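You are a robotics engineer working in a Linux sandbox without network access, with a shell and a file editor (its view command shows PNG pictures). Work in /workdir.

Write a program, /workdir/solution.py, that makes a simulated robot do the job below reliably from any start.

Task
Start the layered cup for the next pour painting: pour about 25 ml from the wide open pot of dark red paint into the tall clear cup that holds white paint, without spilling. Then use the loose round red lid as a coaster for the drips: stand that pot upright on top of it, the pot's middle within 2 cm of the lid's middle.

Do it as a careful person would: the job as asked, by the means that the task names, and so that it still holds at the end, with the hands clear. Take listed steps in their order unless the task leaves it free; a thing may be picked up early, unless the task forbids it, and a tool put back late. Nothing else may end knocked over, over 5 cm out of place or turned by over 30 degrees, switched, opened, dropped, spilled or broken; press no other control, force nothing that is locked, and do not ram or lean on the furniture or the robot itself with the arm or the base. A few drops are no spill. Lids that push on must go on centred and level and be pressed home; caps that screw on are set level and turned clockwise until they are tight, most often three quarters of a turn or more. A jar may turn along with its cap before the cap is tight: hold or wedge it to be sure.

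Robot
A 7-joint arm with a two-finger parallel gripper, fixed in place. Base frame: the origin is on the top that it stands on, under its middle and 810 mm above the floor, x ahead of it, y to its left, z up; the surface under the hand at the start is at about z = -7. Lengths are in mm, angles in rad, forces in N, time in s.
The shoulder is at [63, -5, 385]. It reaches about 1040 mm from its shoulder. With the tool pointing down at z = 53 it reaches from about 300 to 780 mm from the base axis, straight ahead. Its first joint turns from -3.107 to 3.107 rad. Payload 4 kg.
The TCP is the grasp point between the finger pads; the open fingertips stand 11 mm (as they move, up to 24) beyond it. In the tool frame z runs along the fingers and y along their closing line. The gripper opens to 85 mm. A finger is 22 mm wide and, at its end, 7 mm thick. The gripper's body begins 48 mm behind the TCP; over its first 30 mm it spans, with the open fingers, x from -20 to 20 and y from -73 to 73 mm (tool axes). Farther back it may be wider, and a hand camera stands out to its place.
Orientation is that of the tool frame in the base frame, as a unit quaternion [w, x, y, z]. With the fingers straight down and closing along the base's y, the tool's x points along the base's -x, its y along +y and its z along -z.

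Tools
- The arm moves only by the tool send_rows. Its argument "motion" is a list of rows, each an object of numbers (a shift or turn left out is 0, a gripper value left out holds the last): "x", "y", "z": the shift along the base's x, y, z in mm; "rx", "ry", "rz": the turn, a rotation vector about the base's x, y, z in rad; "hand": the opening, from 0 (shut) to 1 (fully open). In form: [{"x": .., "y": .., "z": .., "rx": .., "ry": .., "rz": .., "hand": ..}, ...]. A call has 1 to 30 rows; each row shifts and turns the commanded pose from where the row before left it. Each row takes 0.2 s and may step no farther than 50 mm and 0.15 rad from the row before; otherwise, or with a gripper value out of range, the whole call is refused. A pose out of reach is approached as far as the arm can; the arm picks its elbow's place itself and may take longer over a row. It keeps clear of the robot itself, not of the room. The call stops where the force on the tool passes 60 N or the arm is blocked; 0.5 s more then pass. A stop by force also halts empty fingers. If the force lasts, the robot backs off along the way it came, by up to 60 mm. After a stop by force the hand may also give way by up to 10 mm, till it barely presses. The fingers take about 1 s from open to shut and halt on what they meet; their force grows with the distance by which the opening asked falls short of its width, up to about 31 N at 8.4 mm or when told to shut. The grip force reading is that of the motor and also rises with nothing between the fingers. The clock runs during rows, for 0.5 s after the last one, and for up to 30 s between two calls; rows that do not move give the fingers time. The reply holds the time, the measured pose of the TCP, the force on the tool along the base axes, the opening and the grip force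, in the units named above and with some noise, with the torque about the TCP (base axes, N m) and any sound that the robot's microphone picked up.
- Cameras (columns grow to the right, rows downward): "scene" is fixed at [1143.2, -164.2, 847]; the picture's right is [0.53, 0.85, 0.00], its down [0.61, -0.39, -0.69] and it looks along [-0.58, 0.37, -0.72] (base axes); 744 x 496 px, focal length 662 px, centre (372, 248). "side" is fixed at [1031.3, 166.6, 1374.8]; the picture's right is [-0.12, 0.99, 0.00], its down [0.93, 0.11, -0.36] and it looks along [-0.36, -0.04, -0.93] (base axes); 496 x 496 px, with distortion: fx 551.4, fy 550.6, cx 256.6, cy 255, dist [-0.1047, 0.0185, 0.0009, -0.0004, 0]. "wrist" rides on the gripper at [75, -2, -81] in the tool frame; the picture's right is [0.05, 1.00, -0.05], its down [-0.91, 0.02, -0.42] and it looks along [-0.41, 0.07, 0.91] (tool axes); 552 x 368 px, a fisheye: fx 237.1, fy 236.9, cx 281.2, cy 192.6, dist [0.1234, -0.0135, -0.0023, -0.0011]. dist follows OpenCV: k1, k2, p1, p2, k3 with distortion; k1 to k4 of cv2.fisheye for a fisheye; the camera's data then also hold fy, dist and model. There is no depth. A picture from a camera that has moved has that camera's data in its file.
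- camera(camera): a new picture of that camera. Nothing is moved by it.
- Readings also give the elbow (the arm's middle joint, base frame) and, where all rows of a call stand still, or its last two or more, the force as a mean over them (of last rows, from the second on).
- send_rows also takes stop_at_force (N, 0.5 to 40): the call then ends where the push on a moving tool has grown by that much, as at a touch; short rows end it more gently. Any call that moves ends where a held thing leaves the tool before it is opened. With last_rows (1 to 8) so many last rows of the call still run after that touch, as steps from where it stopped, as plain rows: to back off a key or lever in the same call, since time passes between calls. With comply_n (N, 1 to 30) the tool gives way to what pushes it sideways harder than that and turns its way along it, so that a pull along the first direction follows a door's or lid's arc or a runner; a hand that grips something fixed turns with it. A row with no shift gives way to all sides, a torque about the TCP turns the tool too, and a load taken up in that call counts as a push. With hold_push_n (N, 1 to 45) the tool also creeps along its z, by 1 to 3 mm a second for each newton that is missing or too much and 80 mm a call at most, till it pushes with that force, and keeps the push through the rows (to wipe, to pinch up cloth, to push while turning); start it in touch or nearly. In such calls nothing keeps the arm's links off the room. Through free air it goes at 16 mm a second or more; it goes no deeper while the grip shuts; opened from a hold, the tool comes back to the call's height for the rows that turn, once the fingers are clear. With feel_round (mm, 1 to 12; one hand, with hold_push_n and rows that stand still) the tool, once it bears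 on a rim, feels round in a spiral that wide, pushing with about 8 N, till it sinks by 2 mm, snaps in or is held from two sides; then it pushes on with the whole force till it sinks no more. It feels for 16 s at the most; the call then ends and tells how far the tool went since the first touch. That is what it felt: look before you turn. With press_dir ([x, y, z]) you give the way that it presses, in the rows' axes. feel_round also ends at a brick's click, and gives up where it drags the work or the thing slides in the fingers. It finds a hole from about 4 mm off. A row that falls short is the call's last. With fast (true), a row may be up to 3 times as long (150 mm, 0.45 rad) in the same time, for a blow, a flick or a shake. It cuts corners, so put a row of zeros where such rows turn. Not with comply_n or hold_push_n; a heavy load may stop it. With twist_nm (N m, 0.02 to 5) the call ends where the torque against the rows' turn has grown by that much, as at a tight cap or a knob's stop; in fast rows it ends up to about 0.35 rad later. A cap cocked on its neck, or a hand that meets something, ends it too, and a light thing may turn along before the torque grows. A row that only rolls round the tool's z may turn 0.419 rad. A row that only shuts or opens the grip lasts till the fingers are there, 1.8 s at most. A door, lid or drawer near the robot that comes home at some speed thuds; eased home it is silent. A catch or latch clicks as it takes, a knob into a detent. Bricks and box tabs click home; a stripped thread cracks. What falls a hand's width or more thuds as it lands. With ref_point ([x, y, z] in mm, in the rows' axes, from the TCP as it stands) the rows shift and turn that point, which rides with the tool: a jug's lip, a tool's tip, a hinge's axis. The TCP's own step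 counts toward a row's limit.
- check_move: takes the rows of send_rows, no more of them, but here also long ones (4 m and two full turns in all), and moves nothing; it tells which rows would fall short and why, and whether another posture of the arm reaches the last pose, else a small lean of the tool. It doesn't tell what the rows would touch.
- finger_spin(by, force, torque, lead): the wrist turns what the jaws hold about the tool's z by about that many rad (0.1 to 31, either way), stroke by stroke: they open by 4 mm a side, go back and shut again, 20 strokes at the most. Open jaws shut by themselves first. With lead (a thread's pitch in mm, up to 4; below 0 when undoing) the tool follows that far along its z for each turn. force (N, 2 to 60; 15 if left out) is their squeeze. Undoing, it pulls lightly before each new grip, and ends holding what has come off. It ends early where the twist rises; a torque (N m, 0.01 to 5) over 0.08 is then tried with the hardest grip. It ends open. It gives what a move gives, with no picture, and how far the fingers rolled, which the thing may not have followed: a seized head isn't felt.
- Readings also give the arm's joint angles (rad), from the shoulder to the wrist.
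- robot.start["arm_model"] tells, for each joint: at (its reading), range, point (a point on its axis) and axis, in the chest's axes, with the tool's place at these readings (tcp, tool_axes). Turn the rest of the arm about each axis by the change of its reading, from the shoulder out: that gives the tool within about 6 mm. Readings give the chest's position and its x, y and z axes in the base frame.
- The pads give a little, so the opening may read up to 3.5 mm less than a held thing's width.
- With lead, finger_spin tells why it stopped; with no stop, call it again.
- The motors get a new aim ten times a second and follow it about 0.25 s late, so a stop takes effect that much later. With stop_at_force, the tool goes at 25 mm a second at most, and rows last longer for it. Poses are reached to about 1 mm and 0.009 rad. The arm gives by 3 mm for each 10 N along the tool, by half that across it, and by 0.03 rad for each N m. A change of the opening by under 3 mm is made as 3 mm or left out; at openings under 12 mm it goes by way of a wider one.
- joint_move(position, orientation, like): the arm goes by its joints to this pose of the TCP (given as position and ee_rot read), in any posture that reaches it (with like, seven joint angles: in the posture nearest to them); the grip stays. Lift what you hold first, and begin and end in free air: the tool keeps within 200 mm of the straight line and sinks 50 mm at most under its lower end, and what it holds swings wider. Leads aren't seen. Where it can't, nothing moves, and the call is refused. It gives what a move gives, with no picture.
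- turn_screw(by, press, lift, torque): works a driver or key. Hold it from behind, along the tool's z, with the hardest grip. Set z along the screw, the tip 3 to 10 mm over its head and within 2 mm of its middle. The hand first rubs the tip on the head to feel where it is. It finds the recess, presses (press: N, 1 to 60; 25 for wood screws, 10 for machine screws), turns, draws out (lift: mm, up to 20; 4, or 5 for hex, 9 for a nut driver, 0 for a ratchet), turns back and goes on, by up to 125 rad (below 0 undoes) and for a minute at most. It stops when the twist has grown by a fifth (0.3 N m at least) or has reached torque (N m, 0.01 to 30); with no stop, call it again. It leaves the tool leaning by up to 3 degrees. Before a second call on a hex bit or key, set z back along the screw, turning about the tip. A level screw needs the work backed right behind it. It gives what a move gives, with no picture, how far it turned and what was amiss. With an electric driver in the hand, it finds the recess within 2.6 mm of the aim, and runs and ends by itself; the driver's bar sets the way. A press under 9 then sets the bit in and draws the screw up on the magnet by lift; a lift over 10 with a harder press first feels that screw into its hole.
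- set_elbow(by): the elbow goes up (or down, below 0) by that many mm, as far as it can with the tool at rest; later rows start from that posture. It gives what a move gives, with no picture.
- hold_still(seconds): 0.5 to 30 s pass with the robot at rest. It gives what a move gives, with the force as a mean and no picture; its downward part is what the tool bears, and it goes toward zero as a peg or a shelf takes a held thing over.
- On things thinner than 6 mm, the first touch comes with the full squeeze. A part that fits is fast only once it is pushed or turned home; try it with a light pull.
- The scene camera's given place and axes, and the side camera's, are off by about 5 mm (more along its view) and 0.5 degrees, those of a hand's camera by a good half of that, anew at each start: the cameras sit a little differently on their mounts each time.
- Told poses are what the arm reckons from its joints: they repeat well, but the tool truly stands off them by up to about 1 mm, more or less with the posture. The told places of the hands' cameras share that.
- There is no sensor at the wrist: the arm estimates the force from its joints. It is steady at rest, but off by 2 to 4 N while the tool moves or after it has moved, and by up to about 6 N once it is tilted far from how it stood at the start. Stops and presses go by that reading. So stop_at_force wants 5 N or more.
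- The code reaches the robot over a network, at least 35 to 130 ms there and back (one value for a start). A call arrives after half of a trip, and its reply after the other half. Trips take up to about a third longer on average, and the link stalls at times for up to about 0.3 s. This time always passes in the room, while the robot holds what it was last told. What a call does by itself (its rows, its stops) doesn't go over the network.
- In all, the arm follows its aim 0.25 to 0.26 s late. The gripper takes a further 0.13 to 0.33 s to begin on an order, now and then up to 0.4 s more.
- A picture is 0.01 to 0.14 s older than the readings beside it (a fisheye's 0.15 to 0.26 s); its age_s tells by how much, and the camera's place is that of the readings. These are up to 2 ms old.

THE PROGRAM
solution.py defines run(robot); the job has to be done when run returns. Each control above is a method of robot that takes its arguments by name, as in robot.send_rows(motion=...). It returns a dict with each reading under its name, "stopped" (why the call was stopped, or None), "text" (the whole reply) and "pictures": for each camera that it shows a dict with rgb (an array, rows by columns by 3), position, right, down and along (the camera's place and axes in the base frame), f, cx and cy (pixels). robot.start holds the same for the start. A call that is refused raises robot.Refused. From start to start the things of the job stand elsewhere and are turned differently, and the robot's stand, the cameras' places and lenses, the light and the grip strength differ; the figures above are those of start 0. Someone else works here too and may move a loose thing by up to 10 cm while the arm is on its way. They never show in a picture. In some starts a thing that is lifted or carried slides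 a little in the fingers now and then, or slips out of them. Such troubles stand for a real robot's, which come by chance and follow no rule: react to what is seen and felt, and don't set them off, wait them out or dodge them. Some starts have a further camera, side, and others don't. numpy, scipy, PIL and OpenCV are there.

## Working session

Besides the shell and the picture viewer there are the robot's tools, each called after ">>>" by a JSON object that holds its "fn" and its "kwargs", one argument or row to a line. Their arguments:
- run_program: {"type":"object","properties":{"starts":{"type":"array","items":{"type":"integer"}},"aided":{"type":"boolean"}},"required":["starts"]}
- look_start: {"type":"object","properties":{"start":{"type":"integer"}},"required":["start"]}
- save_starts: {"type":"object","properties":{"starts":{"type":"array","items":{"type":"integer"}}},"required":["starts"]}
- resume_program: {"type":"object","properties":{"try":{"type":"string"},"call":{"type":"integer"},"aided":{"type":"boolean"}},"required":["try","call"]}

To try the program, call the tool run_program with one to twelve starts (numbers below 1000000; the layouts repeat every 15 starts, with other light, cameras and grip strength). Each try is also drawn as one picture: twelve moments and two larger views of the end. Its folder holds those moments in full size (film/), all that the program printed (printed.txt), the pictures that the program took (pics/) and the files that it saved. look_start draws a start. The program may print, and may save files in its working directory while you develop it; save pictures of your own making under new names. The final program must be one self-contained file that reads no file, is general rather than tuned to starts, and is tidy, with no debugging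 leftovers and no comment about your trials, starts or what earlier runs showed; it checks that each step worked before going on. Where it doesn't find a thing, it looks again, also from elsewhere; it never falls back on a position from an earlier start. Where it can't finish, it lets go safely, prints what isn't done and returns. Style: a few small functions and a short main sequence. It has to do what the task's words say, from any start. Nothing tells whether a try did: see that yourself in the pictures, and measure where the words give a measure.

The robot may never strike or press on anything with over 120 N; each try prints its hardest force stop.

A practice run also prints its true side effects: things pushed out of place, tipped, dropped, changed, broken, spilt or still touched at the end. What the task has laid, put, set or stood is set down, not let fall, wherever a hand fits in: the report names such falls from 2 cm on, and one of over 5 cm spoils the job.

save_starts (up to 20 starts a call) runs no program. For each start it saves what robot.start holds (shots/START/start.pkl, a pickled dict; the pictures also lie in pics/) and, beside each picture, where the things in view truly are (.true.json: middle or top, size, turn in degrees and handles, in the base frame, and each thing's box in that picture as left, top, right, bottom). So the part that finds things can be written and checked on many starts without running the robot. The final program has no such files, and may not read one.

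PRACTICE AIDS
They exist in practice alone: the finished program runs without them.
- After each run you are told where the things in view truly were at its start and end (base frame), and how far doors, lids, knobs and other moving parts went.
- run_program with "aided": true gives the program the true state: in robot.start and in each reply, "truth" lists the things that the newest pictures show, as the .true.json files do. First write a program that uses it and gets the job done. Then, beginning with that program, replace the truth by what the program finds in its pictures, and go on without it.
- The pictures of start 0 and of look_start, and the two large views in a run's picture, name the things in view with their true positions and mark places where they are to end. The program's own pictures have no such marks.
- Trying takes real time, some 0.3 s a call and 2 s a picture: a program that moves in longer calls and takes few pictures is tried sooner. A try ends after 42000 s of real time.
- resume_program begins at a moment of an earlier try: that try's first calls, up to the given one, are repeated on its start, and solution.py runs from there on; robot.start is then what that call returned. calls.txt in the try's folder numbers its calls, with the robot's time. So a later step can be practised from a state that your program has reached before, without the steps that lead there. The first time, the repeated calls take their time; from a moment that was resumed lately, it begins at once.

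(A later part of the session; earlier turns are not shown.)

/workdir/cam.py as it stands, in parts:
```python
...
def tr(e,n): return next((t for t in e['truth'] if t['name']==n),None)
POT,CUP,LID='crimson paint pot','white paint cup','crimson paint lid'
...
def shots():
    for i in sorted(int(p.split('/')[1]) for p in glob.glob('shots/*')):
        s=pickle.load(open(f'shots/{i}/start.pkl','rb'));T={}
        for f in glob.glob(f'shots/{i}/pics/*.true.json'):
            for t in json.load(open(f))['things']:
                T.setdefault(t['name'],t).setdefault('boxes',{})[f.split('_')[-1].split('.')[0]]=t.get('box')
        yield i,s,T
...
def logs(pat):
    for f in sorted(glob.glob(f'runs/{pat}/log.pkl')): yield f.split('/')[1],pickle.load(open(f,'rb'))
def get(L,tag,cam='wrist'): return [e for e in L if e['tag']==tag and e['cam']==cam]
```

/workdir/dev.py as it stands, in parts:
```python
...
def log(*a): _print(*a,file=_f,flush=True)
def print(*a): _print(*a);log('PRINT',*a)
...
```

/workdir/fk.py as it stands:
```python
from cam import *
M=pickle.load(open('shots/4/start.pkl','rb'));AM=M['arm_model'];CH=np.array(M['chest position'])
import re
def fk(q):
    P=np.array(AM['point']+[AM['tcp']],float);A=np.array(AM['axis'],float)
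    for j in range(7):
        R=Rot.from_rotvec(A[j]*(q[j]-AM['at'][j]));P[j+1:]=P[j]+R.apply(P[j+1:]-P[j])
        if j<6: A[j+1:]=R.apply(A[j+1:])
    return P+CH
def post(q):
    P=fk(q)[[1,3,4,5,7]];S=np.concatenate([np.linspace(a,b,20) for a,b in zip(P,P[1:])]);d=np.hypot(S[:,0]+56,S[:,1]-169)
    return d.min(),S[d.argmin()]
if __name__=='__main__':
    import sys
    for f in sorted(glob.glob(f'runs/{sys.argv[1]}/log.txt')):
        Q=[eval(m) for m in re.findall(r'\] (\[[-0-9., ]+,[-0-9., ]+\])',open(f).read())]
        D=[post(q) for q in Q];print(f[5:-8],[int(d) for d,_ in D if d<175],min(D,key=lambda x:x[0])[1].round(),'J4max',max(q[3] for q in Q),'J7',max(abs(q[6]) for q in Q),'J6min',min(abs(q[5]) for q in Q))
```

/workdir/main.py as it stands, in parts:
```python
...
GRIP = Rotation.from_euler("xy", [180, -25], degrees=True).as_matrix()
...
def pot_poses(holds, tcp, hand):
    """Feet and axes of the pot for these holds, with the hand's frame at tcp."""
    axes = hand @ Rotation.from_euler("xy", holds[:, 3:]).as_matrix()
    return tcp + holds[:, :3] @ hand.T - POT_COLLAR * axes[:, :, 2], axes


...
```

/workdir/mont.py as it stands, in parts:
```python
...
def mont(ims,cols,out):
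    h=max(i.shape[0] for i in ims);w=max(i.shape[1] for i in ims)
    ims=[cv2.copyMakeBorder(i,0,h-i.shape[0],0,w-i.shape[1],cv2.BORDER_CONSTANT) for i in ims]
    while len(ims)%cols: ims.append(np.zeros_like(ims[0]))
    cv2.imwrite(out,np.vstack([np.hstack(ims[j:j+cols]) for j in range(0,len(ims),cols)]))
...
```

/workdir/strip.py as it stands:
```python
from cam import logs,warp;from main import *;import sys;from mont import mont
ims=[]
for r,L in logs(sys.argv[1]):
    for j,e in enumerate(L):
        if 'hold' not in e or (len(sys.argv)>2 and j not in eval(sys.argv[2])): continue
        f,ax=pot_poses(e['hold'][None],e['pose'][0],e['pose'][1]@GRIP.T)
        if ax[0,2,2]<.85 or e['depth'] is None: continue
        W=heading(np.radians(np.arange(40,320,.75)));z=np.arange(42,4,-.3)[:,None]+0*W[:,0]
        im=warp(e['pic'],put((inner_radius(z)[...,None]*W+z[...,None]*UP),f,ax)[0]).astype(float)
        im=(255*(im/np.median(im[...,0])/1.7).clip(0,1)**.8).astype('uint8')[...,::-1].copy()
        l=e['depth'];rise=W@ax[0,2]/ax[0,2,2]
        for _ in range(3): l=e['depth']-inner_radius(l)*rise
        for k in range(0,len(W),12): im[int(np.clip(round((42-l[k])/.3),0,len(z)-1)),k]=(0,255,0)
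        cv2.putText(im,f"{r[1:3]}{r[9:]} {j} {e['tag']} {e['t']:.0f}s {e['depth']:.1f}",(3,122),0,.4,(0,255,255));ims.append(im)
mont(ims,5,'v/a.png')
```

>>> {"fn": "run_program", "kwargs": {
  "starts": [17,19,20,21,22,23,25,26,27,28,29,31],
  "aided": true
}}

```text
start 17: the program ran to its end; ended at 108 s after 94 calls; force stops 0; side effects: none; picture: runs/014_start17/film.png
truly, at the start (base frame, mm): crimson paint pot middle [431.0, -91.0, 17.0], turned -100.0 degrees; white paint cup middle [673.0, -67.0, 46.0], turned -99.0 degrees; crimson paint lid middle [361.0, -7.0, 1.0], turned -42.0 degrees; blower impeller middle [374.0, 164.0, 54.0], turned to -0.0 degrees (shut 0.0, open 360.0); blower switch middle [339.0, 182.0, 53.0], turned to 8.0 degrees (shut 8.0, open -8.0); wet painted panel middle [411.0, 397.0, 13.0], turned 35.0 degrees; mini blower middle [389.0, 192.0, 29.0], turned 69.0 degrees; battery pack middle [412.0, 142.0, 28.0], turned 69.0 degrees; bottle cap middle [628.0, 605.0, 173.0], turned -27.0 degrees; bottle cap middle [545.0, 610.0, 124.0], turned -49.0 degrees; bottle cap middle [470.0, 628.0, 124.0], turned 18.0 degrees
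truly, at the end (base frame, mm): crimson paint pot middle [359.0, -7.0, 28.0], turned -57.0 degrees; white paint cup middle [673.0, -67.0, 46.0], turned -99.0 degrees; crimson paint lid middle [362.0, -6.0, 1.0], turned -42.0 degrees; battery pack middle [412.0, 142.0, 28.0], turned 69.0 degrees; blower impeller middle [374.0, 164.0, 54.0], turned to -0.0 degrees (shut 0.0, open 360.0); mini blower middle [389.0, 192.0, 29.0], turned 69.0 degrees; blower switch middle [339.0, 182.0, 53.0], turned to 8.0 degrees (shut 8.0, open -8.0)
truly, parts that move: blower impeller turns from 0 (shut) to 360 (open) degrees: -0 at the start, -0 to -0 on the way, -0 at the end; blower switch turns from 8 (shut) to -8 (open) degrees: 8 at the start, 8 to 8 on the way, 8 at the end
Poured about 24 of 25 ml.
The pot stands on the lid, 3 mm from its middle.

start 19: the program ran to its end; ended at 115 s after 94 calls; force stops 0; side effects: none; picture: runs/014_start19/film.png
truly, at the start (base frame, mm): crimson paint pot middle [385.0, 308.0, 19.0], turned -13.0 degrees; white paint cup middle [181.0, 207.0, 47.0], turned -135.0 degrees; crimson paint lid middle [627.0, 486.0, 3.0], turned 172.0 degrees
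truly, at the end (base frame, mm): crimson paint pot middle [628.0, 487.0, 29.0], turned -76.0 degrees; white paint cup middle [181.0, 207.0, 47.0], turned -135.0 degrees; crimson paint lid middle [627.0, 486.0, 3.0], turned 172.0 degrees; battery pack middle [732.0, 382.0, 30.0], turned -107.0 degrees; blower impeller middle [771.0, 362.0, 56.0], turned to -0.0 degrees (shut 0.0, open 360.0); mini blower middle [758.0, 334.0, 31.0], turned -107.0 degrees; blower switch middle [807.0, 346.0, 55.0], turned to 8.0 degrees (shut 8.0, open -8.0); wet painted panel middle [881.0, 207.0, 14.0], turned -153.0 degrees; thin white paint pot middle [510.0, 6.0, 23.0], turned -10.0 degrees; thin white paint lid middle [511.0, 7.0, 3.0], turned -15.0 degrees
truly, parts that move: blower impeller turns from 0 (shut) to 360 (open) degrees: -0 at the start, -0 to -0 on the way, -0 at the end; blower switch turns from 8 (shut) to -8 (open) degrees: 8 at the start, 8 to 8 on the way, 8 at the end; kitchen scale tare button slides from 0 (shut) to 2 (open) mm: -0 at the start, -0 to -0 on the way, -0 at the end
Poured about 25 of 25 ml.
The pot stands on the lid, 2 mm from its middle.

start 20: the program ran to its end; ended at 115 s after 95 calls; force stops 0; side effects: none; picture: runs/014_start20/film.png
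truly, at the start (base frame, mm): crimson paint pot middle [618.0, 12.0, 19.0], turned 50.0 degrees; white paint cup middle [334.0, 75.0, 48.0], turned -50.0 degrees; crimson paint lid middle [854.0, -54.0, 4.0], turned -135.0 degrees
truly, at the end (base frame, mm): crimson paint pot middle [854.0, -53.0, 30.0], turned 45.0 degrees; white paint cup middle [334.0, 75.0, 48.0], turned -50.0 degrees; crimson paint lid middle [854.0, -54.0, 4.0], turned -135.0 degrees; battery pack middle [873.0, -215.0, 30.0], turned -86.0 degrees; blower impeller middle [917.0, -220.0, 57.0], turned to -0.0 degrees (shut 0.0, open 360.0); mini blower middle [915.0, -251.0, 32.0], turned -86.0 degrees; blower switch middle [956.0, -222.0, 55.0], turned to 8.0 degrees (shut 8.0, open -8.0); wet painted panel middle [881.0, -395.0, 15.0], turned 167.0 degrees; thin white paint pot middle [443.0, -330.0, 24.0], turned -53.0 degrees; thin white paint lid middle [443.0, -330.0, 4.0], turned -53.0 degrees
truly, parts that move: blower impeller turns from 0 (shut) to 360 (open) degrees: -0 at the start, -0 to -0 on the way, -0 at the end; blower switch turns from 8 (shut) to -8 (open) degrees: 8 at the start, 8 to 8 on the way, 8 at the end
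Poured about 26 of 25 ml.
The pot stands on the lid, 1 mm from its middle.

start 21: the program ran to its end; ended at 107 s after 87 calls; force stops 0; side effects: none; picture: runs/014_start21/film.png
truly, at the start (base frame, mm): crimson paint pot middle [693.0, -100.0, 14.0], turned 75.0 degrees; white paint cup middle [818.0, -96.0, 43.0], turned 0.0 degrees; crimson paint lid middle [385.0, 42.0, -2.0], turned -58.0 degrees
truly, at the end (base frame, mm): crimson paint pot middle [381.0, 41.0, 25.0], turned -169.0 degrees; white paint cup middle [818.0, -96.0, 43.0], turned 0.0 degrees; crimson paint lid middle [386.0, 43.0, -2.0], turned -57.0 degrees; battery pack middle [365.0, 229.0, 25.0], turned 42.0 degrees; blower impeller middle [342.0, 267.0, 51.0], turned to -0.0 degrees (shut 0.0, open 360.0); mini blower middle [367.0, 284.0, 26.0], turned 42.0 degrees; blower switch middle [319.0, 299.0, 50.0], turned to 8.0 degrees (shut 8.0, open -8.0)
truly, parts that move: blower impeller turns from 0 (shut) to 360 (open) degrees: -0 at the start, -0 to -0 on the way, -0 at the end; blower switch turns from 8 (shut) to -8 (open) degrees: 8 at the start, 8 to 8 on the way, 8 at the end; kitchen scale tare button slides from 0 (shut) to 2 (open) mm: -0 at the start, -0 to -0 on the way, -0 at the end
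Poured about 26 of 25 ml.
The pot stands on the lid, 6 mm from its middle.

start 22: the program ran to its end; ended at 117 s after 95 calls; force stops 0; side effects: none; picture: runs/014_start22/film.png
truly, at the start (base frame, mm): crimson paint pot middle [553.0, -15.0, 19.0], turned -118.0 degrees; white paint cup middle [695.0, 9.0, 48.0], turned 7.0 degrees; crimson paint lid middle [379.0, 71.0, 3.0], turned -21.0 degrees
truly, at the end (base frame, mm): crimson paint pot middle [377.0, 70.0, 30.0], turned 1.0 degrees; white paint cup middle [695.0, 9.0, 48.0], turned 7.0 degrees; crimson paint lid middle [379.0, 71.0, 3.0], turned -21.0 degrees; blower impeller middle [368.0, 224.0, 56.0], turned to -0.0 degrees (shut 0.0, open 360.0); battery pack middle [412.0, 223.0, 30.0], turned 100.0 degrees; blower switch middle [328.0, 221.0, 55.0], turned to 8.0 degrees (shut 8.0, open -8.0); mini blower middle [367.0, 254.0, 31.0], turned 100.0 degrees
truly, parts that move: blower impeller turns from 0 (shut) to 360 (open) degrees: -0 at the start, -0 to -0 on the way, -0 at the end; blower switch turns from 8 (shut) to -8 (open) degrees: 8 at the start, 8 to 8 on the way, 8 at the end
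Poured about 27 of 25 ml.
The pot stands on the lid, 2 mm from its middle.

start 23: the program ran to its end; ended at 121 s after 95 calls; force stops 0; side effects: none; picture: runs/014_start23/film.png
truly, at the start (base frame, mm): crimson paint pot middle [551.0, -90.0, 15.0], turned 102.0 degrees; white paint cup middle [847.0, -24.0, 44.0], turned 153.0 degrees; crimson paint lid middle [365.0, 52.0, -1.0], turned -16.0 degrees
truly, at the end (base frame, mm): crimson paint pot middle [366.0, 51.0, 26.0], turned -133.0 degrees; white paint cup middle [847.0, -24.0, 44.0], turned 153.0 degrees; crimson paint lid middle [365.0, 52.0, -1.0], turned -16.0 degrees; battery pack middle [304.0, 163.0, 26.0], turned 16.0 degrees; blower impeller middle [300.0, 207.0, 52.0], turned to -0.0 degrees (shut 0.0, open 360.0); mini blower middle [330.0, 211.0, 27.0], turned 16.0 degrees; blower switch middle [293.0, 246.0, 51.0], turned to 8.0 degrees (shut 8.0, open -8.0)
truly, parts that move: blower impeller turns from 0 (shut) to 360 (open) degrees: -0 at the start, -0 to -0 on the way, -0 at the end; blower switch turns from 8 (shut) to -8 (open) degrees: 8 at the start, 8 to 8 on the way, 8 at the end; kitchen scale tare button slides from 0 (shut) to 2 (open) mm: -0 at the start, -0 to -0 on the way, -0 at the end
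Poured about 25 of 25 ml.
The pot stands on the lid, 1 mm from its middle.

start 25: the program ran to its end; ended at 103 s after 94 calls; force stops 0; side effects: none; picture: runs/014_start25/film.png
truly, at the start (base frame, mm): crimson paint pot middle [386.0, 278.0, 14.0], turned 35.0 degrees; white paint cup middle [484.0, 429.0, 43.0], turned -127.0 degrees; crimson paint lid middle [229.0, 260.0, -2.0], turned 32.0 degrees
truly, at the end (base frame, mm): crimson paint pot middle [229.0, 261.0, 25.0], turned 97.0 degrees; white paint cup middle [484.0, 429.0, 43.0], turned -127.0 degrees; crimson paint lid middle [229.0, 260.0, -2.0], turned 32.0 degrees; battery pack middle [128.0, 378.0, 25.0], turned 99.0 degrees; blower impeller middle [84.0, 379.0, 51.0], turned to -0.0 degrees (shut 0.0, open 360.0); mini blower middle [84.0, 410.0, 26.0], turned 99.0 degrees; blower switch middle [45.0, 377.0, 50.0], turned to 8.0 degrees (shut 8.0, open -8.0)
truly, parts that move: blower impeller turns from 0 (shut) to 360 (open) degrees: -0 at the start, -0 to -0 on the way, -0 at the end; blower switch turns from 8 (shut) to -8 (open) degrees: 8 at the start, 8 to 8 on the way, 8 at the end
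Poured about 27 of 25 ml.
The pot stands on the lid, 1 mm from its middle.

start 26: the program ran to its end; ended at 135 s after 109 calls; force stops 0; side effects: none; picture: runs/014_start26/film.png
truly, at the start (base frame, mm): crimson paint pot middle [639.0, -47.0, 21.0], turned 73.0 degrees; white paint cup middle [891.0, 73.0, 50.0], turned 125.0 degrees; crimson paint lid middle [373.0, 52.0, 5.0], turned 8.0 degrees; blower impeller middle [337.0, 229.0, 58.0], turned to -0.0 degrees (shut 0.0, open 360.0); blower switch middle [297.0, 230.0, 57.0], turned to 8.0 degrees (shut 8.0, open -8.0); battery pack middle [380.0, 224.0, 32.0], turned 94.0 degrees; mini blower middle [339.0, 259.0, 33.0], turned 94.0 degrees; wet painted panel middle [318.0, 430.0, 16.0], turned -24.0 degrees
truly, at the end (base frame, mm): crimson paint pot middle [374.0, 51.0, 31.0], turned -167.0 degrees; white paint cup middle [891.0, 73.0, 50.0], turned 125.0 degrees; crimson paint lid middle [373.0, 52.0, 5.0], turned 8.0 degrees; battery pack middle [380.0, 224.0, 32.0], turned 94.0 degrees; blower impeller middle [337.0, 229.0, 58.0], turned to -0.0 degrees (shut 0.0, open 360.0); mini blower middle [339.0, 259.0, 33.0], turned 94.0 degrees; blower switch middle [297.0, 230.0, 57.0], turned to 8.0 degrees (shut 8.0, open -8.0)
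truly, parts that move: blower impeller turns from 0 (shut) to 360 (open) degrees: -0 at the start, -0 to -0 on the way, -0 at the end; blower switch turns from 8 (shut) to -8 (open) degrees: 8 at the start, 8 to 8 on the way, 8 at the end; kitchen scale tare button slides from 0 (shut) to 2 (open) mm: -0 at the start, -0 to -0 on the way, -0 at the end
Poured about 27 of 25 ml.
The pot stands on the lid, 1 mm from its middle.

start 27: the program ran to its end; ended at 118 s after 95 calls; force stops 0; side effects: none; picture: runs/014_start27/film.png
truly, at the start (base frame, mm): crimson paint pot middle [567.0, -82.0, 14.0], turned -179.0 degrees; white paint cup middle [350.0, 62.0, 43.0], turned 88.0 degrees; crimson paint lid middle [866.0, -27.0, -1.0], turned -153.0 degrees
truly, at the end (base frame, mm): crimson paint pot middle [865.0, -26.0, 25.0], turned -172.0 degrees; white paint cup middle [350.0, 62.0, 43.0], turned 88.0 degrees; crimson paint lid middle [866.0, -27.0, -1.0], turned -153.0 degrees; battery pack middle [909.0, -197.0, 26.0], turned -75.0 degrees; blower impeller middle [953.0, -194.0, 52.0], turned to -0.0 degrees (shut 0.0, open 360.0); mini blower middle [957.0, -224.0, 27.0], turned -75.0 degrees; blower switch middle [992.0, -187.0, 50.0], turned to 8.0 degrees (shut 8.0, open -8.0); wet painted panel middle [817.0, -415.0, 10.0], turned 126.0 degrees; thin white paint pot middle [470.0, -331.0, 19.0], turned -50.0 degrees; thin white paint lid middle [470.0, -331.0, -1.0], turned -50.0 degrees
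truly, parts that move: blower impeller turns from 0 (shut) to 360 (open) degrees: -0 at the start, -0 to -0 on the way, -0 at the end; blower switch turns from 8 (shut) to -8 (open) degrees: 8 at the start, 8 to 8 on the way, 8 at the end; kitchen scale tare button slides from 0 (shut) to 2 (open) mm: -0 at the start, -0 to -0 on the way, -0 at the end
Poured about 24 of 25 ml.
The pot stands on the lid, 1 mm from its middle.

start 28: the program ran to its end; ended at 109 s after 94 calls; force stops 0; side effects: none; picture: runs/014_start28/film.png
truly, at the start (base frame, mm): crimson paint pot middle [612.0, -107.0, 16.0], turned -112.0 degrees; white paint cup middle [752.0, 52.0, 45.0], turned 36.0 degrees; crimson paint lid middle [357.0, 33.0, 1.0], turned 13.0 degrees; blower impeller middle [311.0, 227.0, 54.0], turned to -0.0 degrees (shut 0.0, open 360.0); blower switch middle [287.0, 258.0, 52.0], turned to 8.0 degrees (shut 8.0, open -8.0); battery pack middle [335.0, 190.0, 27.0], turned 43.0 degrees; mini blower middle [336.0, 245.0, 29.0], turned 43.0 degrees; wet painted panel middle [289.0, 385.0, 12.0], turned -4.0 degrees
truly, at the end (base frame, mm): crimson paint pot middle [355.0, 33.0, 27.0], turned 9.0 degrees; white paint cup middle [752.0, 52.0, 45.0], turned 36.0 degrees; crimson paint lid middle [357.0, 33.0, 1.0], turned 13.0 degrees; battery pack middle [335.0, 190.0, 27.0], turned 43.0 degrees; blower impeller middle [311.0, 227.0, 54.0], turned to -0.0 degrees (shut 0.0, open 360.0); mini blower middle [336.0, 245.0, 29.0], turned 43.0 degrees; blower switch middle [287.0, 258.0, 52.0], turned to 8.0 degrees (shut 8.0, open -8.0)
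truly, parts that move: blower impeller turns from 0 (shut) to 360 (open) degrees: -0 at the start, -0 to -0 on the way, -0 at the end; blower switch turns from 8 (shut) to -8 (open) degrees: 8 at the start, 8 to 8 on the way, 8 at the end; kitchen scale tare button slides from 0 (shut) to 2 (open) mm: -0 at the start, -0 to -0 on the way, -0 at the end
Poured about 22 of 25 ml.
The pot stands on the lid, 3 mm from its middle.

start 29: the program ran to its end; ended at 104 s after 94 calls; force stops 0; side effects: none; picture: runs/014_start29/film.png
truly, at the start (base frame, mm): crimson paint pot middle [403.0, 391.0, 13.0], turned -44.0 degrees; white paint cup middle [307.0, 415.0, 42.0], turned 145.0 degrees; crimson paint lid middle [553.0, 551.0, -2.0], turned -167.0 degrees; thin white paint pot middle [513.0, 72.0, 18.0], turned -1.0 degrees; thin white paint lid middle [513.0, 72.0, -3.0], turned -1.0 degrees; magenta paint pot middle [571.0, 40.0, 18.0], turned 163.0 degrees; mixing cup middle [429.0, -63.0, 35.0], turned -127.0 degrees; magenta paint lid middle [571.0, 40.0, -3.0], turned 163.0 degrees; gold paint pot middle [626.0, -17.0, 19.0], turned 149.0 degrees; mixing cup middle [507.0, -124.0, 35.0], turned -132.0 degrees; gold paint lid middle [625.0, -17.0, -3.0], turned 149.0 degrees
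truly, at the end (base frame, mm): crimson paint pot middle [555.0, 553.0, 24.0], turned -134.0 degrees; white paint cup middle [307.0, 415.0, 42.0], turned 145.0 degrees; crimson paint lid middle [553.0, 551.0, -3.0], turned -167.0 degrees; battery pack middle [713.0, 444.0, 24.0], turned -23.0 degrees; blower impeller middle [737.0, 481.0, 50.0], turned to -0.0 degrees (shut 0.0, open 360.0); mini blower middle [764.0, 465.0, 26.0], turned -23.0 degrees; blower switch middle [757.0, 515.0, 49.0], turned to 8.0 degrees (shut 8.0, open -8.0); wet painted panel middle [797.0, 310.0, 9.0], turned -166.0 degrees; thin white paint pot middle [513.0, 72.0, 18.0], turned -1.0 degrees; thin white paint lid middle [513.0, 72.0, -3.0], turned -1.0 degrees
truly, parts that move: blower impeller turns from 0 (shut) to 360 (open) degrees: -0 at the start, -0 to -0 on the way, -0 at the end; blower switch turns from 8 (shut) to -8 (open) degrees: 8 at the start, 8 to 8 on the way, 8 at the end; kitchen scale tare button slides from 0 (shut) to 2 (open) mm: -0 at the start, -0 to -0 on the way, -0 at the end
Poured about 26 of 25 ml.
The pot stands on the lid, 4 mm from its middle.

start 31: the program ran to its end; ended at 113 s after 94 calls; force stops 0; side effects: none; picture: runs/014_start31/film.png
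truly, at the start (base frame, mm): crimson paint pot middle [447.0, -288.0, 15.0], turned -37.0 degrees; white paint cup middle [689.0, -480.0, 44.0], turned -62.0 degrees; crimson paint lid middle [279.0, -197.0, -1.0], turned 11.0 degrees; wet painted panel middle [491.0, 57.0, 11.0], turned -62.0 degrees; blower impeller middle [331.0, -15.0, 52.0], turned to -0.0 degrees (shut 0.0, open 360.0); blower switch middle [345.0, 22.0, 51.0], turned to 8.0 degrees (shut 8.0, open -8.0); mini blower middle [360.0, -27.0, 28.0], turned -14.0 degrees; battery pack middle [313.0, -55.0, 26.0], turned -14.0 degrees; thin white paint pot middle [763.0, -203.0, 20.0], turned 91.0 degrees; magenta paint pot middle [793.0, -144.0, 20.0], turned -105.0 degrees
truly, at the end (base frame, mm): crimson paint pot middle [279.0, -197.0, 26.0], turned -133.0 degrees; white paint cup middle [689.0, -480.0, 44.0], turned -62.0 degrees; crimson paint lid middle [279.0, -197.0, -1.0], turned 11.0 degrees; battery pack middle [313.0, -55.0, 26.0], turned -14.0 degrees; blower impeller middle [331.0, -15.0, 52.0], turned to -0.0 degrees (shut 0.0, open 360.0); mini blower middle [360.0, -27.0, 28.0], turned -14.0 degrees; blower switch middle [345.0, 22.0, 51.0], turned to 8.0 degrees (shut 8.0, open -8.0); wet painted panel middle [491.0, 57.0, 11.0], turned -62.0 degrees; thin white paint pot middle [763.0, -203.0, 20.0], turned 91.0 degrees; thin white paint lid middle [763.0, -203.0, -1.0], turned 91.0 degrees; magenta paint pot middle [793.0, -144.0, 20.0], turned -105.0 degrees; magenta paint lid middle [793.0, -144.0, -1.0], turned -105.0 degrees
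truly, parts that move: blower impeller turns from 0 (shut) to 360 (open) degrees: -0 at the start, -0 to -0 on the way, -0 at the end; blower switch turns from 8 (shut) to -8 (open) degrees: 8 at the start, 8 to 8 on the way, 8 at the end; kitchen scale tare button slides from 0 (shut) to 2 (open) mm: -0 at the start, -0 to -0 on the way, -0 at the end
Poured about 21 of 25 ml.
The pot stands on the lid, 1 mm from its middle.
```

```bash
cd /workdir && for d in runs/014_*; do echo "== $d"; grep -E 'SLID|TIP|FAILED|cannot' $d/log.txt | cut -c1-170; grep plan $d/log.txt | awk '{printf "%s ",$NF}'; echo; done; python fk.py '014*'
```

```text
== runs/014_start17
TIP 48.1 goal 17.5 [28.4 28.1 28.  28.2 27.8]
TIPPED True [18.  18.1 18.2] missing 1.4
  move [360.83  -8.85  20.05   1.81   0.  ] err [-1.7 -0.7 12.6] [-0.574, 0.983, -0.243, 2.135, -0.436, 0.342, 2.656] 62.8 100.8 stopped in row 13: the force on the tool 
105 0 75 75 0 0 90 105 
== runs/014_start19
TIP 48.1 goal 17.5 [28.1 28.6 28.  27.6 28.1]
TIPPED True [17.3 17.4 17.4] missing -0.3
  move [625.75 485.95  23.23   0.71   0.  ] err [ 1.6  0.8 13. ] [0.719, 1.199, 0.03, 1.152, -0.08, 0.351, 0.07] 63.3 107.4 stopped in row 15: the force on the tool chang
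30 105 75 60 105 90 30 0 
== runs/014_start20
TIP 47.7 goal 17.8 [28.5 28.7 27.6 28.3 27.2]
TIPPED True [17.6 17.  17.5] missing -0.6
  move [855.2  -53.67  29.83  -0.07   0.  ] err [-0.   0.2 13.3] [0.003, 1.297, 0.201, 0.873, -0.318, 0.555, 0.175] 62.4 107.1 stopped in row 15: the force on the tool ch
0 105 45 0 105 75 0 0 
== runs/014_start21
watch 10 pick_up 49.5 [-1.07 -2.03 13.95] [-3.28 -0.57] SLID True [27.2]
TIP 49.4 goal 16.9 [27.7 27.2 27.3 27.5 27.7]
watch 15 tip 66.2 [-3.55 -1.81 17.48] [-2.39 -5.52] SLID True [27.7]
TIPPED False [16.6 19.1 16.4] missing -0.6
watch 21 find_lid 90.8 [-4.9  -1.16 19.81] [-2.36 -6.24] SLID True [16.5]
  move [381.54  45.53   8.33   1.97   0.11] err [-1.6 -1.  16. ] [-0.365, 0.984, -0.316, 2.128, -0.063, 0.227, 2.189] 61.9 99.9 stopped in row 12: the force on the tool c
90 0 0 0 0 0 90 105 
== runs/014_start22
TIP 47.9 goal 17.6 [28.5 28.2 28.1 28.2 28.6]
TIPPED True [16.6 19.  16.8] missing -2.1
  move [379.69  66.75  23.73   2.05   0.  ] err [-0.7 -1.6 13.7] [-0.379, 0.995, -0.333, 2.054, -0.194, 0.391, 2.393] 63.2 109.7 stopped in row 14: the force on the tool 
90 0 60 0 0 0 90 105 
== runs/014_start23
TIP 48.3 goal 17.4 [28.  28.  27.9 28.4 30. ]
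TIPPED True [17.2 18.5 17.4] missing -0.1
  move [369.04  43.97  16.35   1.98   0.  ] err [ 0.2 -0.4 14.3] [-0.375, 0.988, -0.225, 2.094, -0.447, 0.372, 2.648] 61.6 113.5 stopped in row 13: the force on the tool 
90 0 60 0 0 0 90 105 
== runs/014_start25
TIP 49.0 goal 17.1 [27.6 27.7 27.7 28.1 28.1]
TIPPED True [18.1 16.4 16.4] missing -1.7
  move [228.76 260.4   17.18   2.83   0.  ] err [ 0.1  0.7 13. ] [0.311, 1.045, -0.459, 2.098, 0.154, 0.328, 2.07] 63.2 94.6 stopped in row 12: the force on the tool chan
90 45 75 60 45 30 90 105 
== runs/014_start26
watch 9 pick_up 41.5 [ 0.07 -1.78  2.6 ] [ 1.26 -2.52] SLID True [25.4]
TIP 44.6 goal 19.6 [25.4 27.  31.7 32.2 29.9]
watch 15 tip 65.2 [-1.59 -1.36  4.13] [ 3.45 -0.64] SLID True [29.9]
TIPPED False [22.  21.9 22. ] missing 6.2
TIP 44.6 goal 19.6 [22.  21.9 22. ]
TIPPED True [18.8 18.9 18.9] missing -1.7
watch 30 find_lid 118.6 [-3.73 -2.08  5.94] [ 4.91 -5.03] SLID True [18.8]
  move [375.62  55.14  29.11   1.99   0.09] err [-0.3 -0.8 15. ] [-0.23, 0.908, -0.147, 2.142, -0.592, 0.335, 2.702] 61.6 127.9 stopped in row 13: the force on the tool c
90 0 0 0 0 0 90 105 
== runs/014_start27
TIP 47.9 goal 17.6 [27.9 28.2 28.4 28.5 28.2]
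TIPPED True [17.9 17.8 17.9] missing 0.6
  move [864.93 -25.98  21.88  -0.03   0.  ] err [ 0.3  0.5 12.4] [0.15, 1.368, 0.553, 0.822, -0.81, 0.66, 0.389] 63.2 110.5 stopped in row 15: the force on the tool chang
0 90 60 0 90 90 0 0 
== runs/014_start28
TIP 48.3 goal 17.4 [27.9 27.7 28.  28.3 28.1]
TIPPED True [18.6 18.6 18.9] missing 2.9
  move [357.71  30.38  19.78   1.94   0.  ] err [ 0.1  0.9 13.5] [-0.449, 0.983, -0.251, 2.142, -0.442, 0.33, 2.662] 61.6 101.4 stopped in row 13: the force on the tool c
105 0 45 0 0 0 90 105 
== runs/014_start29
TIP 49.0 goal 17.1 [27.2 27.8 28.3 27.7 27.5]
TIPPED True [16.7 16.6 16.6] missing -1.2
  move [552.28 549.29  18.55   0.84   0.  ] err [ 0.7  1.4 11.6] [0.888, 1.196, 0.101, 1.192, -0.244, 0.323, 0.182] 62.5 95.8 stopped in row 15: the force on the tool cha
30 60 60 90 60 45 30 0 
== runs/014_start31
TIP 48.5 goal 17.3 [27.9 27.7 28.3 27.5 28.3]
TIPPED True [18.6 18.8 18.8] missing 3.7
  move [ 282.07 -196.23   14.51   -2.82    0.  ] err [-0.3  0.3 13.7] [-0.117, 1.016, 0.424, 2.08, -0.168, 0.429, -2.248] 62.9 105.5 stopped in row 13: the force on the t
-105 0 -60 -30 0 0 -90 -120 
014_start17 [] [ 56.  -3. 385.] J4max 2.147 J7 2.747 J6min 0.024
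014_start19 [150] [ 91. 139. 661.] J4max 2.447 J7 2.756 J6min 0.143
014_start20 [] [ 55.  -2. 385.] J4max 2.37 J7 2.18 J6min 0.091
014_start21 [] [ 55.  -3. 385.] J4max 2.138 J7 2.372 J6min 0.028
014_start22 [] [ 55.  -2. 385.] J4max 2.157 J7 2.431 J6min 0.059
014_start23 [] [ 56.  -3. 385.] J4max 2.14 J7 2.773 J6min 0.187
014_start25 [] [ 58.  -5. 385.] J4max 2.108 J7 2.239 J6min 0.024
014_start26 [] [ 58.  -5. 385.] J4max 2.152 J7 2.813 J6min 0.101
014_start27 [] [109.  79. 509.] J4max 2.313 J7 2.695 J6min 0.038
014_start28 [] [ 56.  -3. 385.] J4max 2.152 J7 2.662 J6min 0.124
014_start29 [174] [108. 109. 484.] J4max 2.161 J7 1.641 J6min 0.206
014_start31 [] [ 56.  -3. 385.] J4max 2.145 J7 2.37 J6min 0.056
```

```bash
cd /workdir && cat t24.py t5.py mont.py; python - <<'E'
import pickle
L=pickle.load(open('/workdir/runs/014_start21/log.pkl','rb'))
for e in L[12:14]: print(e['tag'],e['truth'])
E
```

```text
from cam import *;from vis import *;import sys
for r,L in logs(sys.argv[1]):
  for cam in ('wrist','scene'):
    es=get(L,'cup0',cam)
    if not es or not tr(es[0],CUP): continue
    m=lambda c:(c[:3],np.eye(3),[np.array([[31.0,1.5],[30.9+.1*c[3],c[3]]]),CUP_RIM])
    p,q=fit([es[0]['pic']],'cup',m,[*foot(tr(es[0],CUP)),56],np.array([20,20,10,5.]),reaches=(14,8,4,2.5,2.5));out=[]
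    for j,e in enumerate(L):
        if e['cam']!=cam or e['tag'][:3] not in(('cup',) if cam=='wrist' or r[2]!='2' else('cup','til')) or e['tag']=='cup0': continue
        c,q=fit([e['pic']],'cup',m,p+[0,0,0,3],np.array([20,20,.3,10] if cam=='wrist' else [.1,.1,.1,10]))
        out.append(f"{e['tag'][-2:]}:{(c[3]-p[3])*4.23:.1f}")
    print(r[2:],cam,p[3].round(1),*out)
from cam import *;import sys
from mot import tool_axes,LEAN
for r,L in logs(sys.argv[1]):
    out=[];last=None
    for e in L:
        if e['cam']!='wrist' or e['tag'][:4] in('look','over','xove','end'): continue
        t=tr(e,POT);c=tr(e,CUP)
        if not t: continue
        p,R=e['pose'];v=tool_axes(0,LEAN)@R.T@(t['centre']-p)
        lean=np.degrees(np.arctan2(R[2,0],-R[2,2]))
        cur=np.r_[v,t['tilt']-abs(lean-25)]
        if last is None or abs(cur-last).max()>1.9: out.append(f"{e['tag']}@{e['t']:.0f}:{cur.round(0).astype(int).tolist()}");last=cur
    print(r,' '.join(out))
import sys,cv2,numpy as np
def mont(ims,cols,out):
    h=max(i.shape[0] for i in ims);w=max(i.shape[1] for i in ims)
    ims=[cv2.copyMakeBorder(i,0,h-i.shape[0],0,w-i.shape[1],cv2.BORDER_CONSTANT) for i in ims]
    while len(ims)%cols: ims.append(np.zeros_like(ims[0]))
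    cv2.imwrite(out,np.vstack([np.hstack(ims[j:j+cols]) for j in range(0,len(ims),cols)]))
if __name__=='__main__':
    cols=int(sys.argv[1]);crop=eval(sys.argv[2]);sc=float(sys.argv[3]);ims=[]
    for f in sys.argv[4:]:
        im=cv2.imread(f)
        if crop: im=im[crop[1]:crop[3],crop[0]:crop[2]]
        im=cv2.resize(im,None,fx=sc,fy=sc,interpolation=cv2.INTER_CUBIC if sc>1 else cv2.INTER_AREA)
        cv2.putText(im,f.split('/')[-1][:3],(3,14),0,0.5,(0,255,255),1);ims.append(im)
    mont(ims,cols,'v/a.png')
find_cup [{'name': 'crimson paint pot', 'centre': [714.0, -36.0, 217.0], 'size': [64.0, 62.0, 42.0], 'yaw': 71.0, 'tilt': 5, 'foot_top_z': [193.0, 242.0]}, {'name': 'white paint cup', 'centre': [818.0, -96.0, 43.0], 'size': [84.0, 82.0, 100.0], 'yaw': 0.0, 'tilt': 0, 'foot_top_z': [-7.0, 93.0]}, {'name': 'crimson paint lid', 'centre': [385.0, 42.0, -2.0], 'size': [71.0, 71.0, 11.0], 'yaw': -58.0, 'tilt': 0, 'foot_top_z': [-7.0, 4.0]}, {'name': 'thin white paint pot', 'centre': [781.0, 316.0, 18.0], 'size': [62.0, 61.0, 46.0], 'yaw': 127.0, 'tilt': 0, 'foot_top_z': [-5.0, 41.0]}, {'name': 'thin white paint lid', 'centre': [781.0, 316.0, -2.0], 'size': [70.0, 70.0, 11.0], 'yaw': 127.0, 'tilt': 180, 'foot_top_z': [-8.0, 3.0]}]
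bring_to_cup [{'name': 'crimson paint pot', 'centre': [731.0, -86.0, 141.0], 'size': [64.0, 62.0, 42.0], 'yaw': 71.0, 'tilt': 5, 'foot_top_z': [117.0, 166.0]}, {'name': 'white paint cup', 'centre': [818.0, -96.0, 43.0], 'size': [84.0, 82.0, 100.0], 'yaw': 0.0, 'tilt': 0, 'foot_top_z': [-7.0, 93.0]}, {'name': 'crimson paint lid', 'centre': [385.0, 42.0, -2.0], 'size': [71.0, 71.0, 11.0], 'yaw': -58.0, 'tilt': 0, 'foot_top_z': [-7.0, 4.0]}, {'name': 'thin white paint pot', 'centre': [781.0, 316.0, 18.0], 'size': [62.0, 61.0, 46.0], 'yaw': 127.0, 'tilt': 0, 'foot_top_z': [-5.0, 41.0]}, {'name': 'thin white paint lid', 'centre': [781.0, 316.0, -2.0], 'size': [70.0, 70.0, 11.0], 'yaw': 127.0, 'tilt': 180, 'foot_top_z': [-8.0, 3.0]}]
```

```bash
cd /workdir && cat > t31.py <<'E'
from cam import *;import sys
from main import pot_poses,GRIP
for r,L in logs(sys.argv[1]):
    print(r,tr(L[9],POT)['size'] if tr(L[9],POT) else '');last=None
    for j,e in enumerate(L):
        t=tr(e,POT)
        if 'hold' not in e or not t: continue
        p,R=e['pose'];H=R@GRIP.T;f,ax=pot_poses(e['hold'][None],p,H)
        est=f[0]+21*ax[0,:,2];true=H.T@(t['centre']-p)
        cur=np.r_[H.T@(est-t['centre']),np.degrees(np.arccos(ax[0,2,2]))-t['tilt']]
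        if len(sys.argv)>2 or last is None or abs(cur-last).max()>1.5: print('  ',j,e['tag'],'true',true.round(1),t['tilt'],'err',cur.round(1),e['depth'] and round(e['depth'],1));last=cur
E
python t31.py '014*'; python t31.py '014_start26' 1; python strip.py '014_start26'
```

```text
014_start17 [64.0, 62.0, 42.0]
   9 pick_up true [ 2.   0.7 -4.9] 0 err [-0.3 -0.9 -1.7  0.1] 28.4
014_start19 [64.0, 62.0, 42.0]
   9 pick_up true [ 0.2 -0.4 -6.6] 0 err [ 0.7  1.  -0.3  0.2] 28.1
014_start20 [64.0, 62.0, 42.0]
   9 pick_up true [ -0.8  -0.4 -13.1] 0 err [ 1.8 -0.1  5.6  0.1] 28.5
014_start21 [64.0, 62.0, 42.0]
   9 pick_up true [ 0.1 -0.1 -5.2] 1 err [ 1.7 -1.7  0.5 -0.8] 27.7
   15 tip true [-4.7 -1.3 -0.3] 53 err [ 2.8 -1.2  0.9  1.6] 27.7
   17 tip true [-4.8 -1.3  0. ] 4 err [ 2.9 -1.2  0.5 -1.4] 16.6
   21 find_lid true [-5.  -0.1  3.1] 1 err [ 1.9 -1.8 -0.1  1.4] 16.5
014_start22 [64.0, 62.0, 42.0]
   9 pick_up true [ 5.4  0.8 -7.5] 0 err [-3.3 -3.1 -1.1  0.2] 28.5
014_start23 [64.0, 62.0, 42.0]
   9 pick_up true [ 7.9 -0.2 -5.1] 0 err [-5.6  0.8 -2.6  0.1] 28.0
014_start25 [64.0, 62.0, 42.0]
   9 pick_up true [-0.1  0.2 -5.9] 0 err [ 0.5 -1.6 -0.4  0.2] 27.6
014_start26 [64.0, 62.0, 42.0]
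   9 pick_up true [  3.6   0.2 -13.8] 5 err [-2.7 -1.6 -0.6 -2.5] 25.4
   10 pick_up true [  3.4   0.2 -13.8] 2 err [-2.6 -1.6 -0.5 -0.8] 27.0
   12 find_cup true [  4.1   1.3 -11.9] 5 err [-3.3 -2.7 -2.4 -3.7] 31.7
   16 tip true [  1.3   0.6 -12.2] 20 err [-2.7 -1.  -0.7 -2.5] 21.8
   30 find_lid true [ -0.5   1.9 -10.4] 7 err [-1.8 -2.6 -0.5 -0.5] 18.8
014_start27 [64.0, 62.0, 42.0]
   9 pick_up true [ 0.8 -0.4 -8.2] 0 err [-0.1 -0.2  2.4  0.2] 27.9
014_start28 [64.0, 62.0, 42.0]
   9 pick_up true [ 2.6 -0.1 -5.6] 0 err [-0.1  0.6 -0.8  0.2] 27.9
   21 tip true [ 2.9  1.2 -4.7] 2 err [-0.5 -0.7 -1.7 -1.9] 18.6
014_start29 [64.0, 62.0, 42.0]
   9 pick_up true [ 3.6  0.4 -5.6] 0 err [-2.  -3.3 -0.8  0. ] 27.2
014_start31 [64.0, 62.0, 42.0]
   9 pick_up true [ 3.5  0.1 -1.9] 1 err [-0.8 -1.8 -3.8 -0.9] 27.9
014_start26 [64.0, 62.0, 42.0]
   9 pick_up true [  3.6   0.2 -13.8] 5 err [-2.7 -1.6 -0.6 -2.5] 25.4
   10 pick_up true [  3.4   0.2 -13.8] 2 err [-2.6 -1.6 -0.5 -0.8] 27.0
   12 find_cup true [  4.1   1.3 -11.9] 5 err [-3.3 -2.7 -2.4 -3.7] 31.7
   13 bring_to_cup true [  3.    0.8 -11.9] 5 err [-2.2 -2.2 -2.5 -3.7] 32.2
   14 bring_to_cup true [  3.6   0.3 -12. ] 9 err [-2.8 -1.7 -2.4 -3.4] 29.9
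   15 tip true [  2.    1.7 -11.6] 45 err [-3.4 -2.1 -1.3 -2.3] 29.9
   16 tip true [  1.3   0.6 -12.2] 20 err [-2.7 -1.  -0.7 -2.5] 21.8
   17 tip true [  1.4   0.9 -12.2] 10 err [-2.8 -1.2 -0.7 -3.3] 22.0
   18 tip true [  1.5   0.9 -11.9] 10 err [-3.  -1.2 -1.  -3.3] 21.9
   19 tip true [  1.5   0.9 -11.9] 10 err [-3.  -1.2 -1.  -3.3] 22.0
   20 tip true [  2.2   1.7 -11.8] 47 err [-3.6 -2.  -1.  -2.5] 22.0
   21 tip true [  2.2   1.7 -11.9] 47 err [-3.6 -2.  -0.9 -2.5] 22.0
   22 tip true [  2.2   1.7 -11.9] 47 err [-3.6 -2.  -0.9 -2.5] 22.0
   23 tip true [  2.1   0.8 -11.8] 47 err [-3.5 -1.1 -1.  -2.5] 22.0
   24 tip true [  2.1   0.7 -11.8] 47 err [-3.5 -1.  -1.  -2.5] 22.0
   25 tip true [  1.7   1.4 -12.3] 20 err [-3.1 -1.7 -0.5 -2.6] 18.8
   26 tip true [  1.4   1.  -12.4] 10 err [-2.8 -1.4 -0.5 -3.3] 18.8
   27 tip true [  1.4   1.  -12.4] 10 err [-2.8 -1.4 -0.5 -3.3] 18.9
   28 tip true [  1.4   1.  -12.4] 10 err [-2.8 -1.4 -0.5 -3.3] 18.9
   30 find_lid true [ -0.5   1.9 -10.4] 7 err [-1.8 -2.6 -0.5 -0.5] 18.8
   31 stand_on_lid true [ -0.6   2.3 -11.5] 5 err [-1.6 -2.9  0.6 -0.2] 17.7
```

View /workdir/v/a.png

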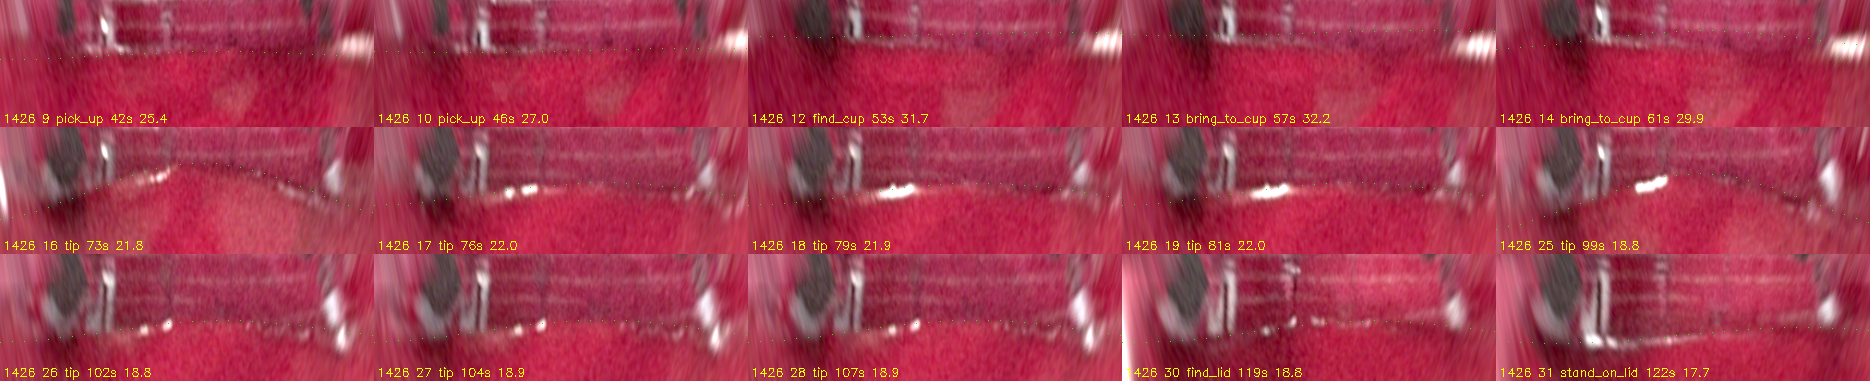

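```bash
cd /workdir && cat > t32.py <<'E'
from cam import *;from mont import mont
ims=[]
for i,s,T in shots():
    if i>=15: break
    for n,t in T.items():
        if 'scale' in n: print(i,n,t['centre'],t['size'],t.get('yaw'),round(np.hypot(t['centre'][0]-60,t['centre'][1])),{k:v for k,v in t.items() if k not in('name','centre','size','yaw','box','boxes')})
    t=T.get('kitchen scale')
    if t and t['boxes'].get('scene'):
        b=t['boxes']['scene'];im=s['pictures']['scene']['rgb'][max(0,int(b[1])-15):int(b[3])+15,max(0,int(b[0])-15):int(b[2])+15,::-1]
        ims.append(cv2.resize(im,None,fx=2.5,fy=2.5,interpolation=cv2.INTER_CUBIC))
mont(ims,5,'v/a.png')
E
python t32.py
```

```text
Traceback (most recent call last):
  File "/workdir/t32.py", line 11, in <module>
    mont(ims,5,'v/a.png')
    ~~~~^^^^^^^^^^^^^^^^^
  File "/workdir/mont.py", line 3, in mont
    h=max(i.shape[0] for i in ims);w=max(i.shape[1] for i in ims)
ValueError: max() iterable argument is empty
```

View /workdir/v/a.png

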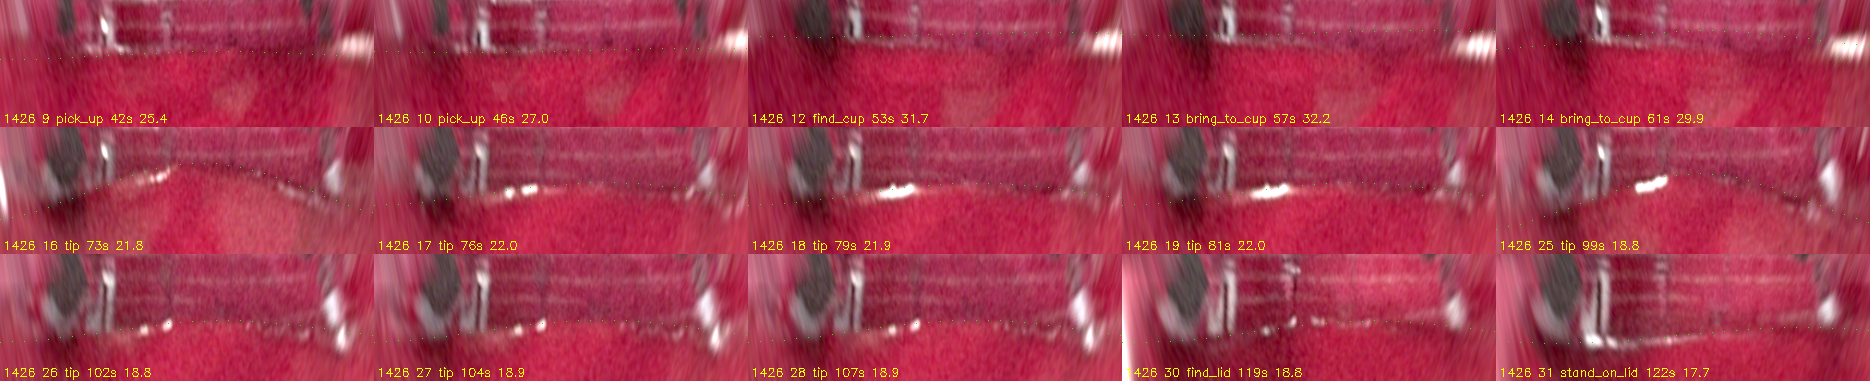

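```bash
cd /workdir && python - <<'E'
from cam import *
from collections import Counter
C=Counter()
for i,s,T in shots():
    C.update(T.keys())
    for n,t in T.items():
        if 'scale' in n: print(i,n,t['centre'],t['size'])
print(C)
for r,L in logs('01[34]*'):
    for j,e in enumerate(L):
        t=[t for t in e['truth'] if 'scale' in t['name']]
        if t: print(r,j,t);cv2.imwrite(f'v/scale_{r}.png',e['pic']['rgb'][...,::-1]);break
E
```

```text
500097 kitchen scale [139.0, -258.0, 2.0] [170.0, 220.0, 18.0]Traceback (most recent call last):
  File "<stdin>", line 7, in <module>
KeyError: 'size'
```

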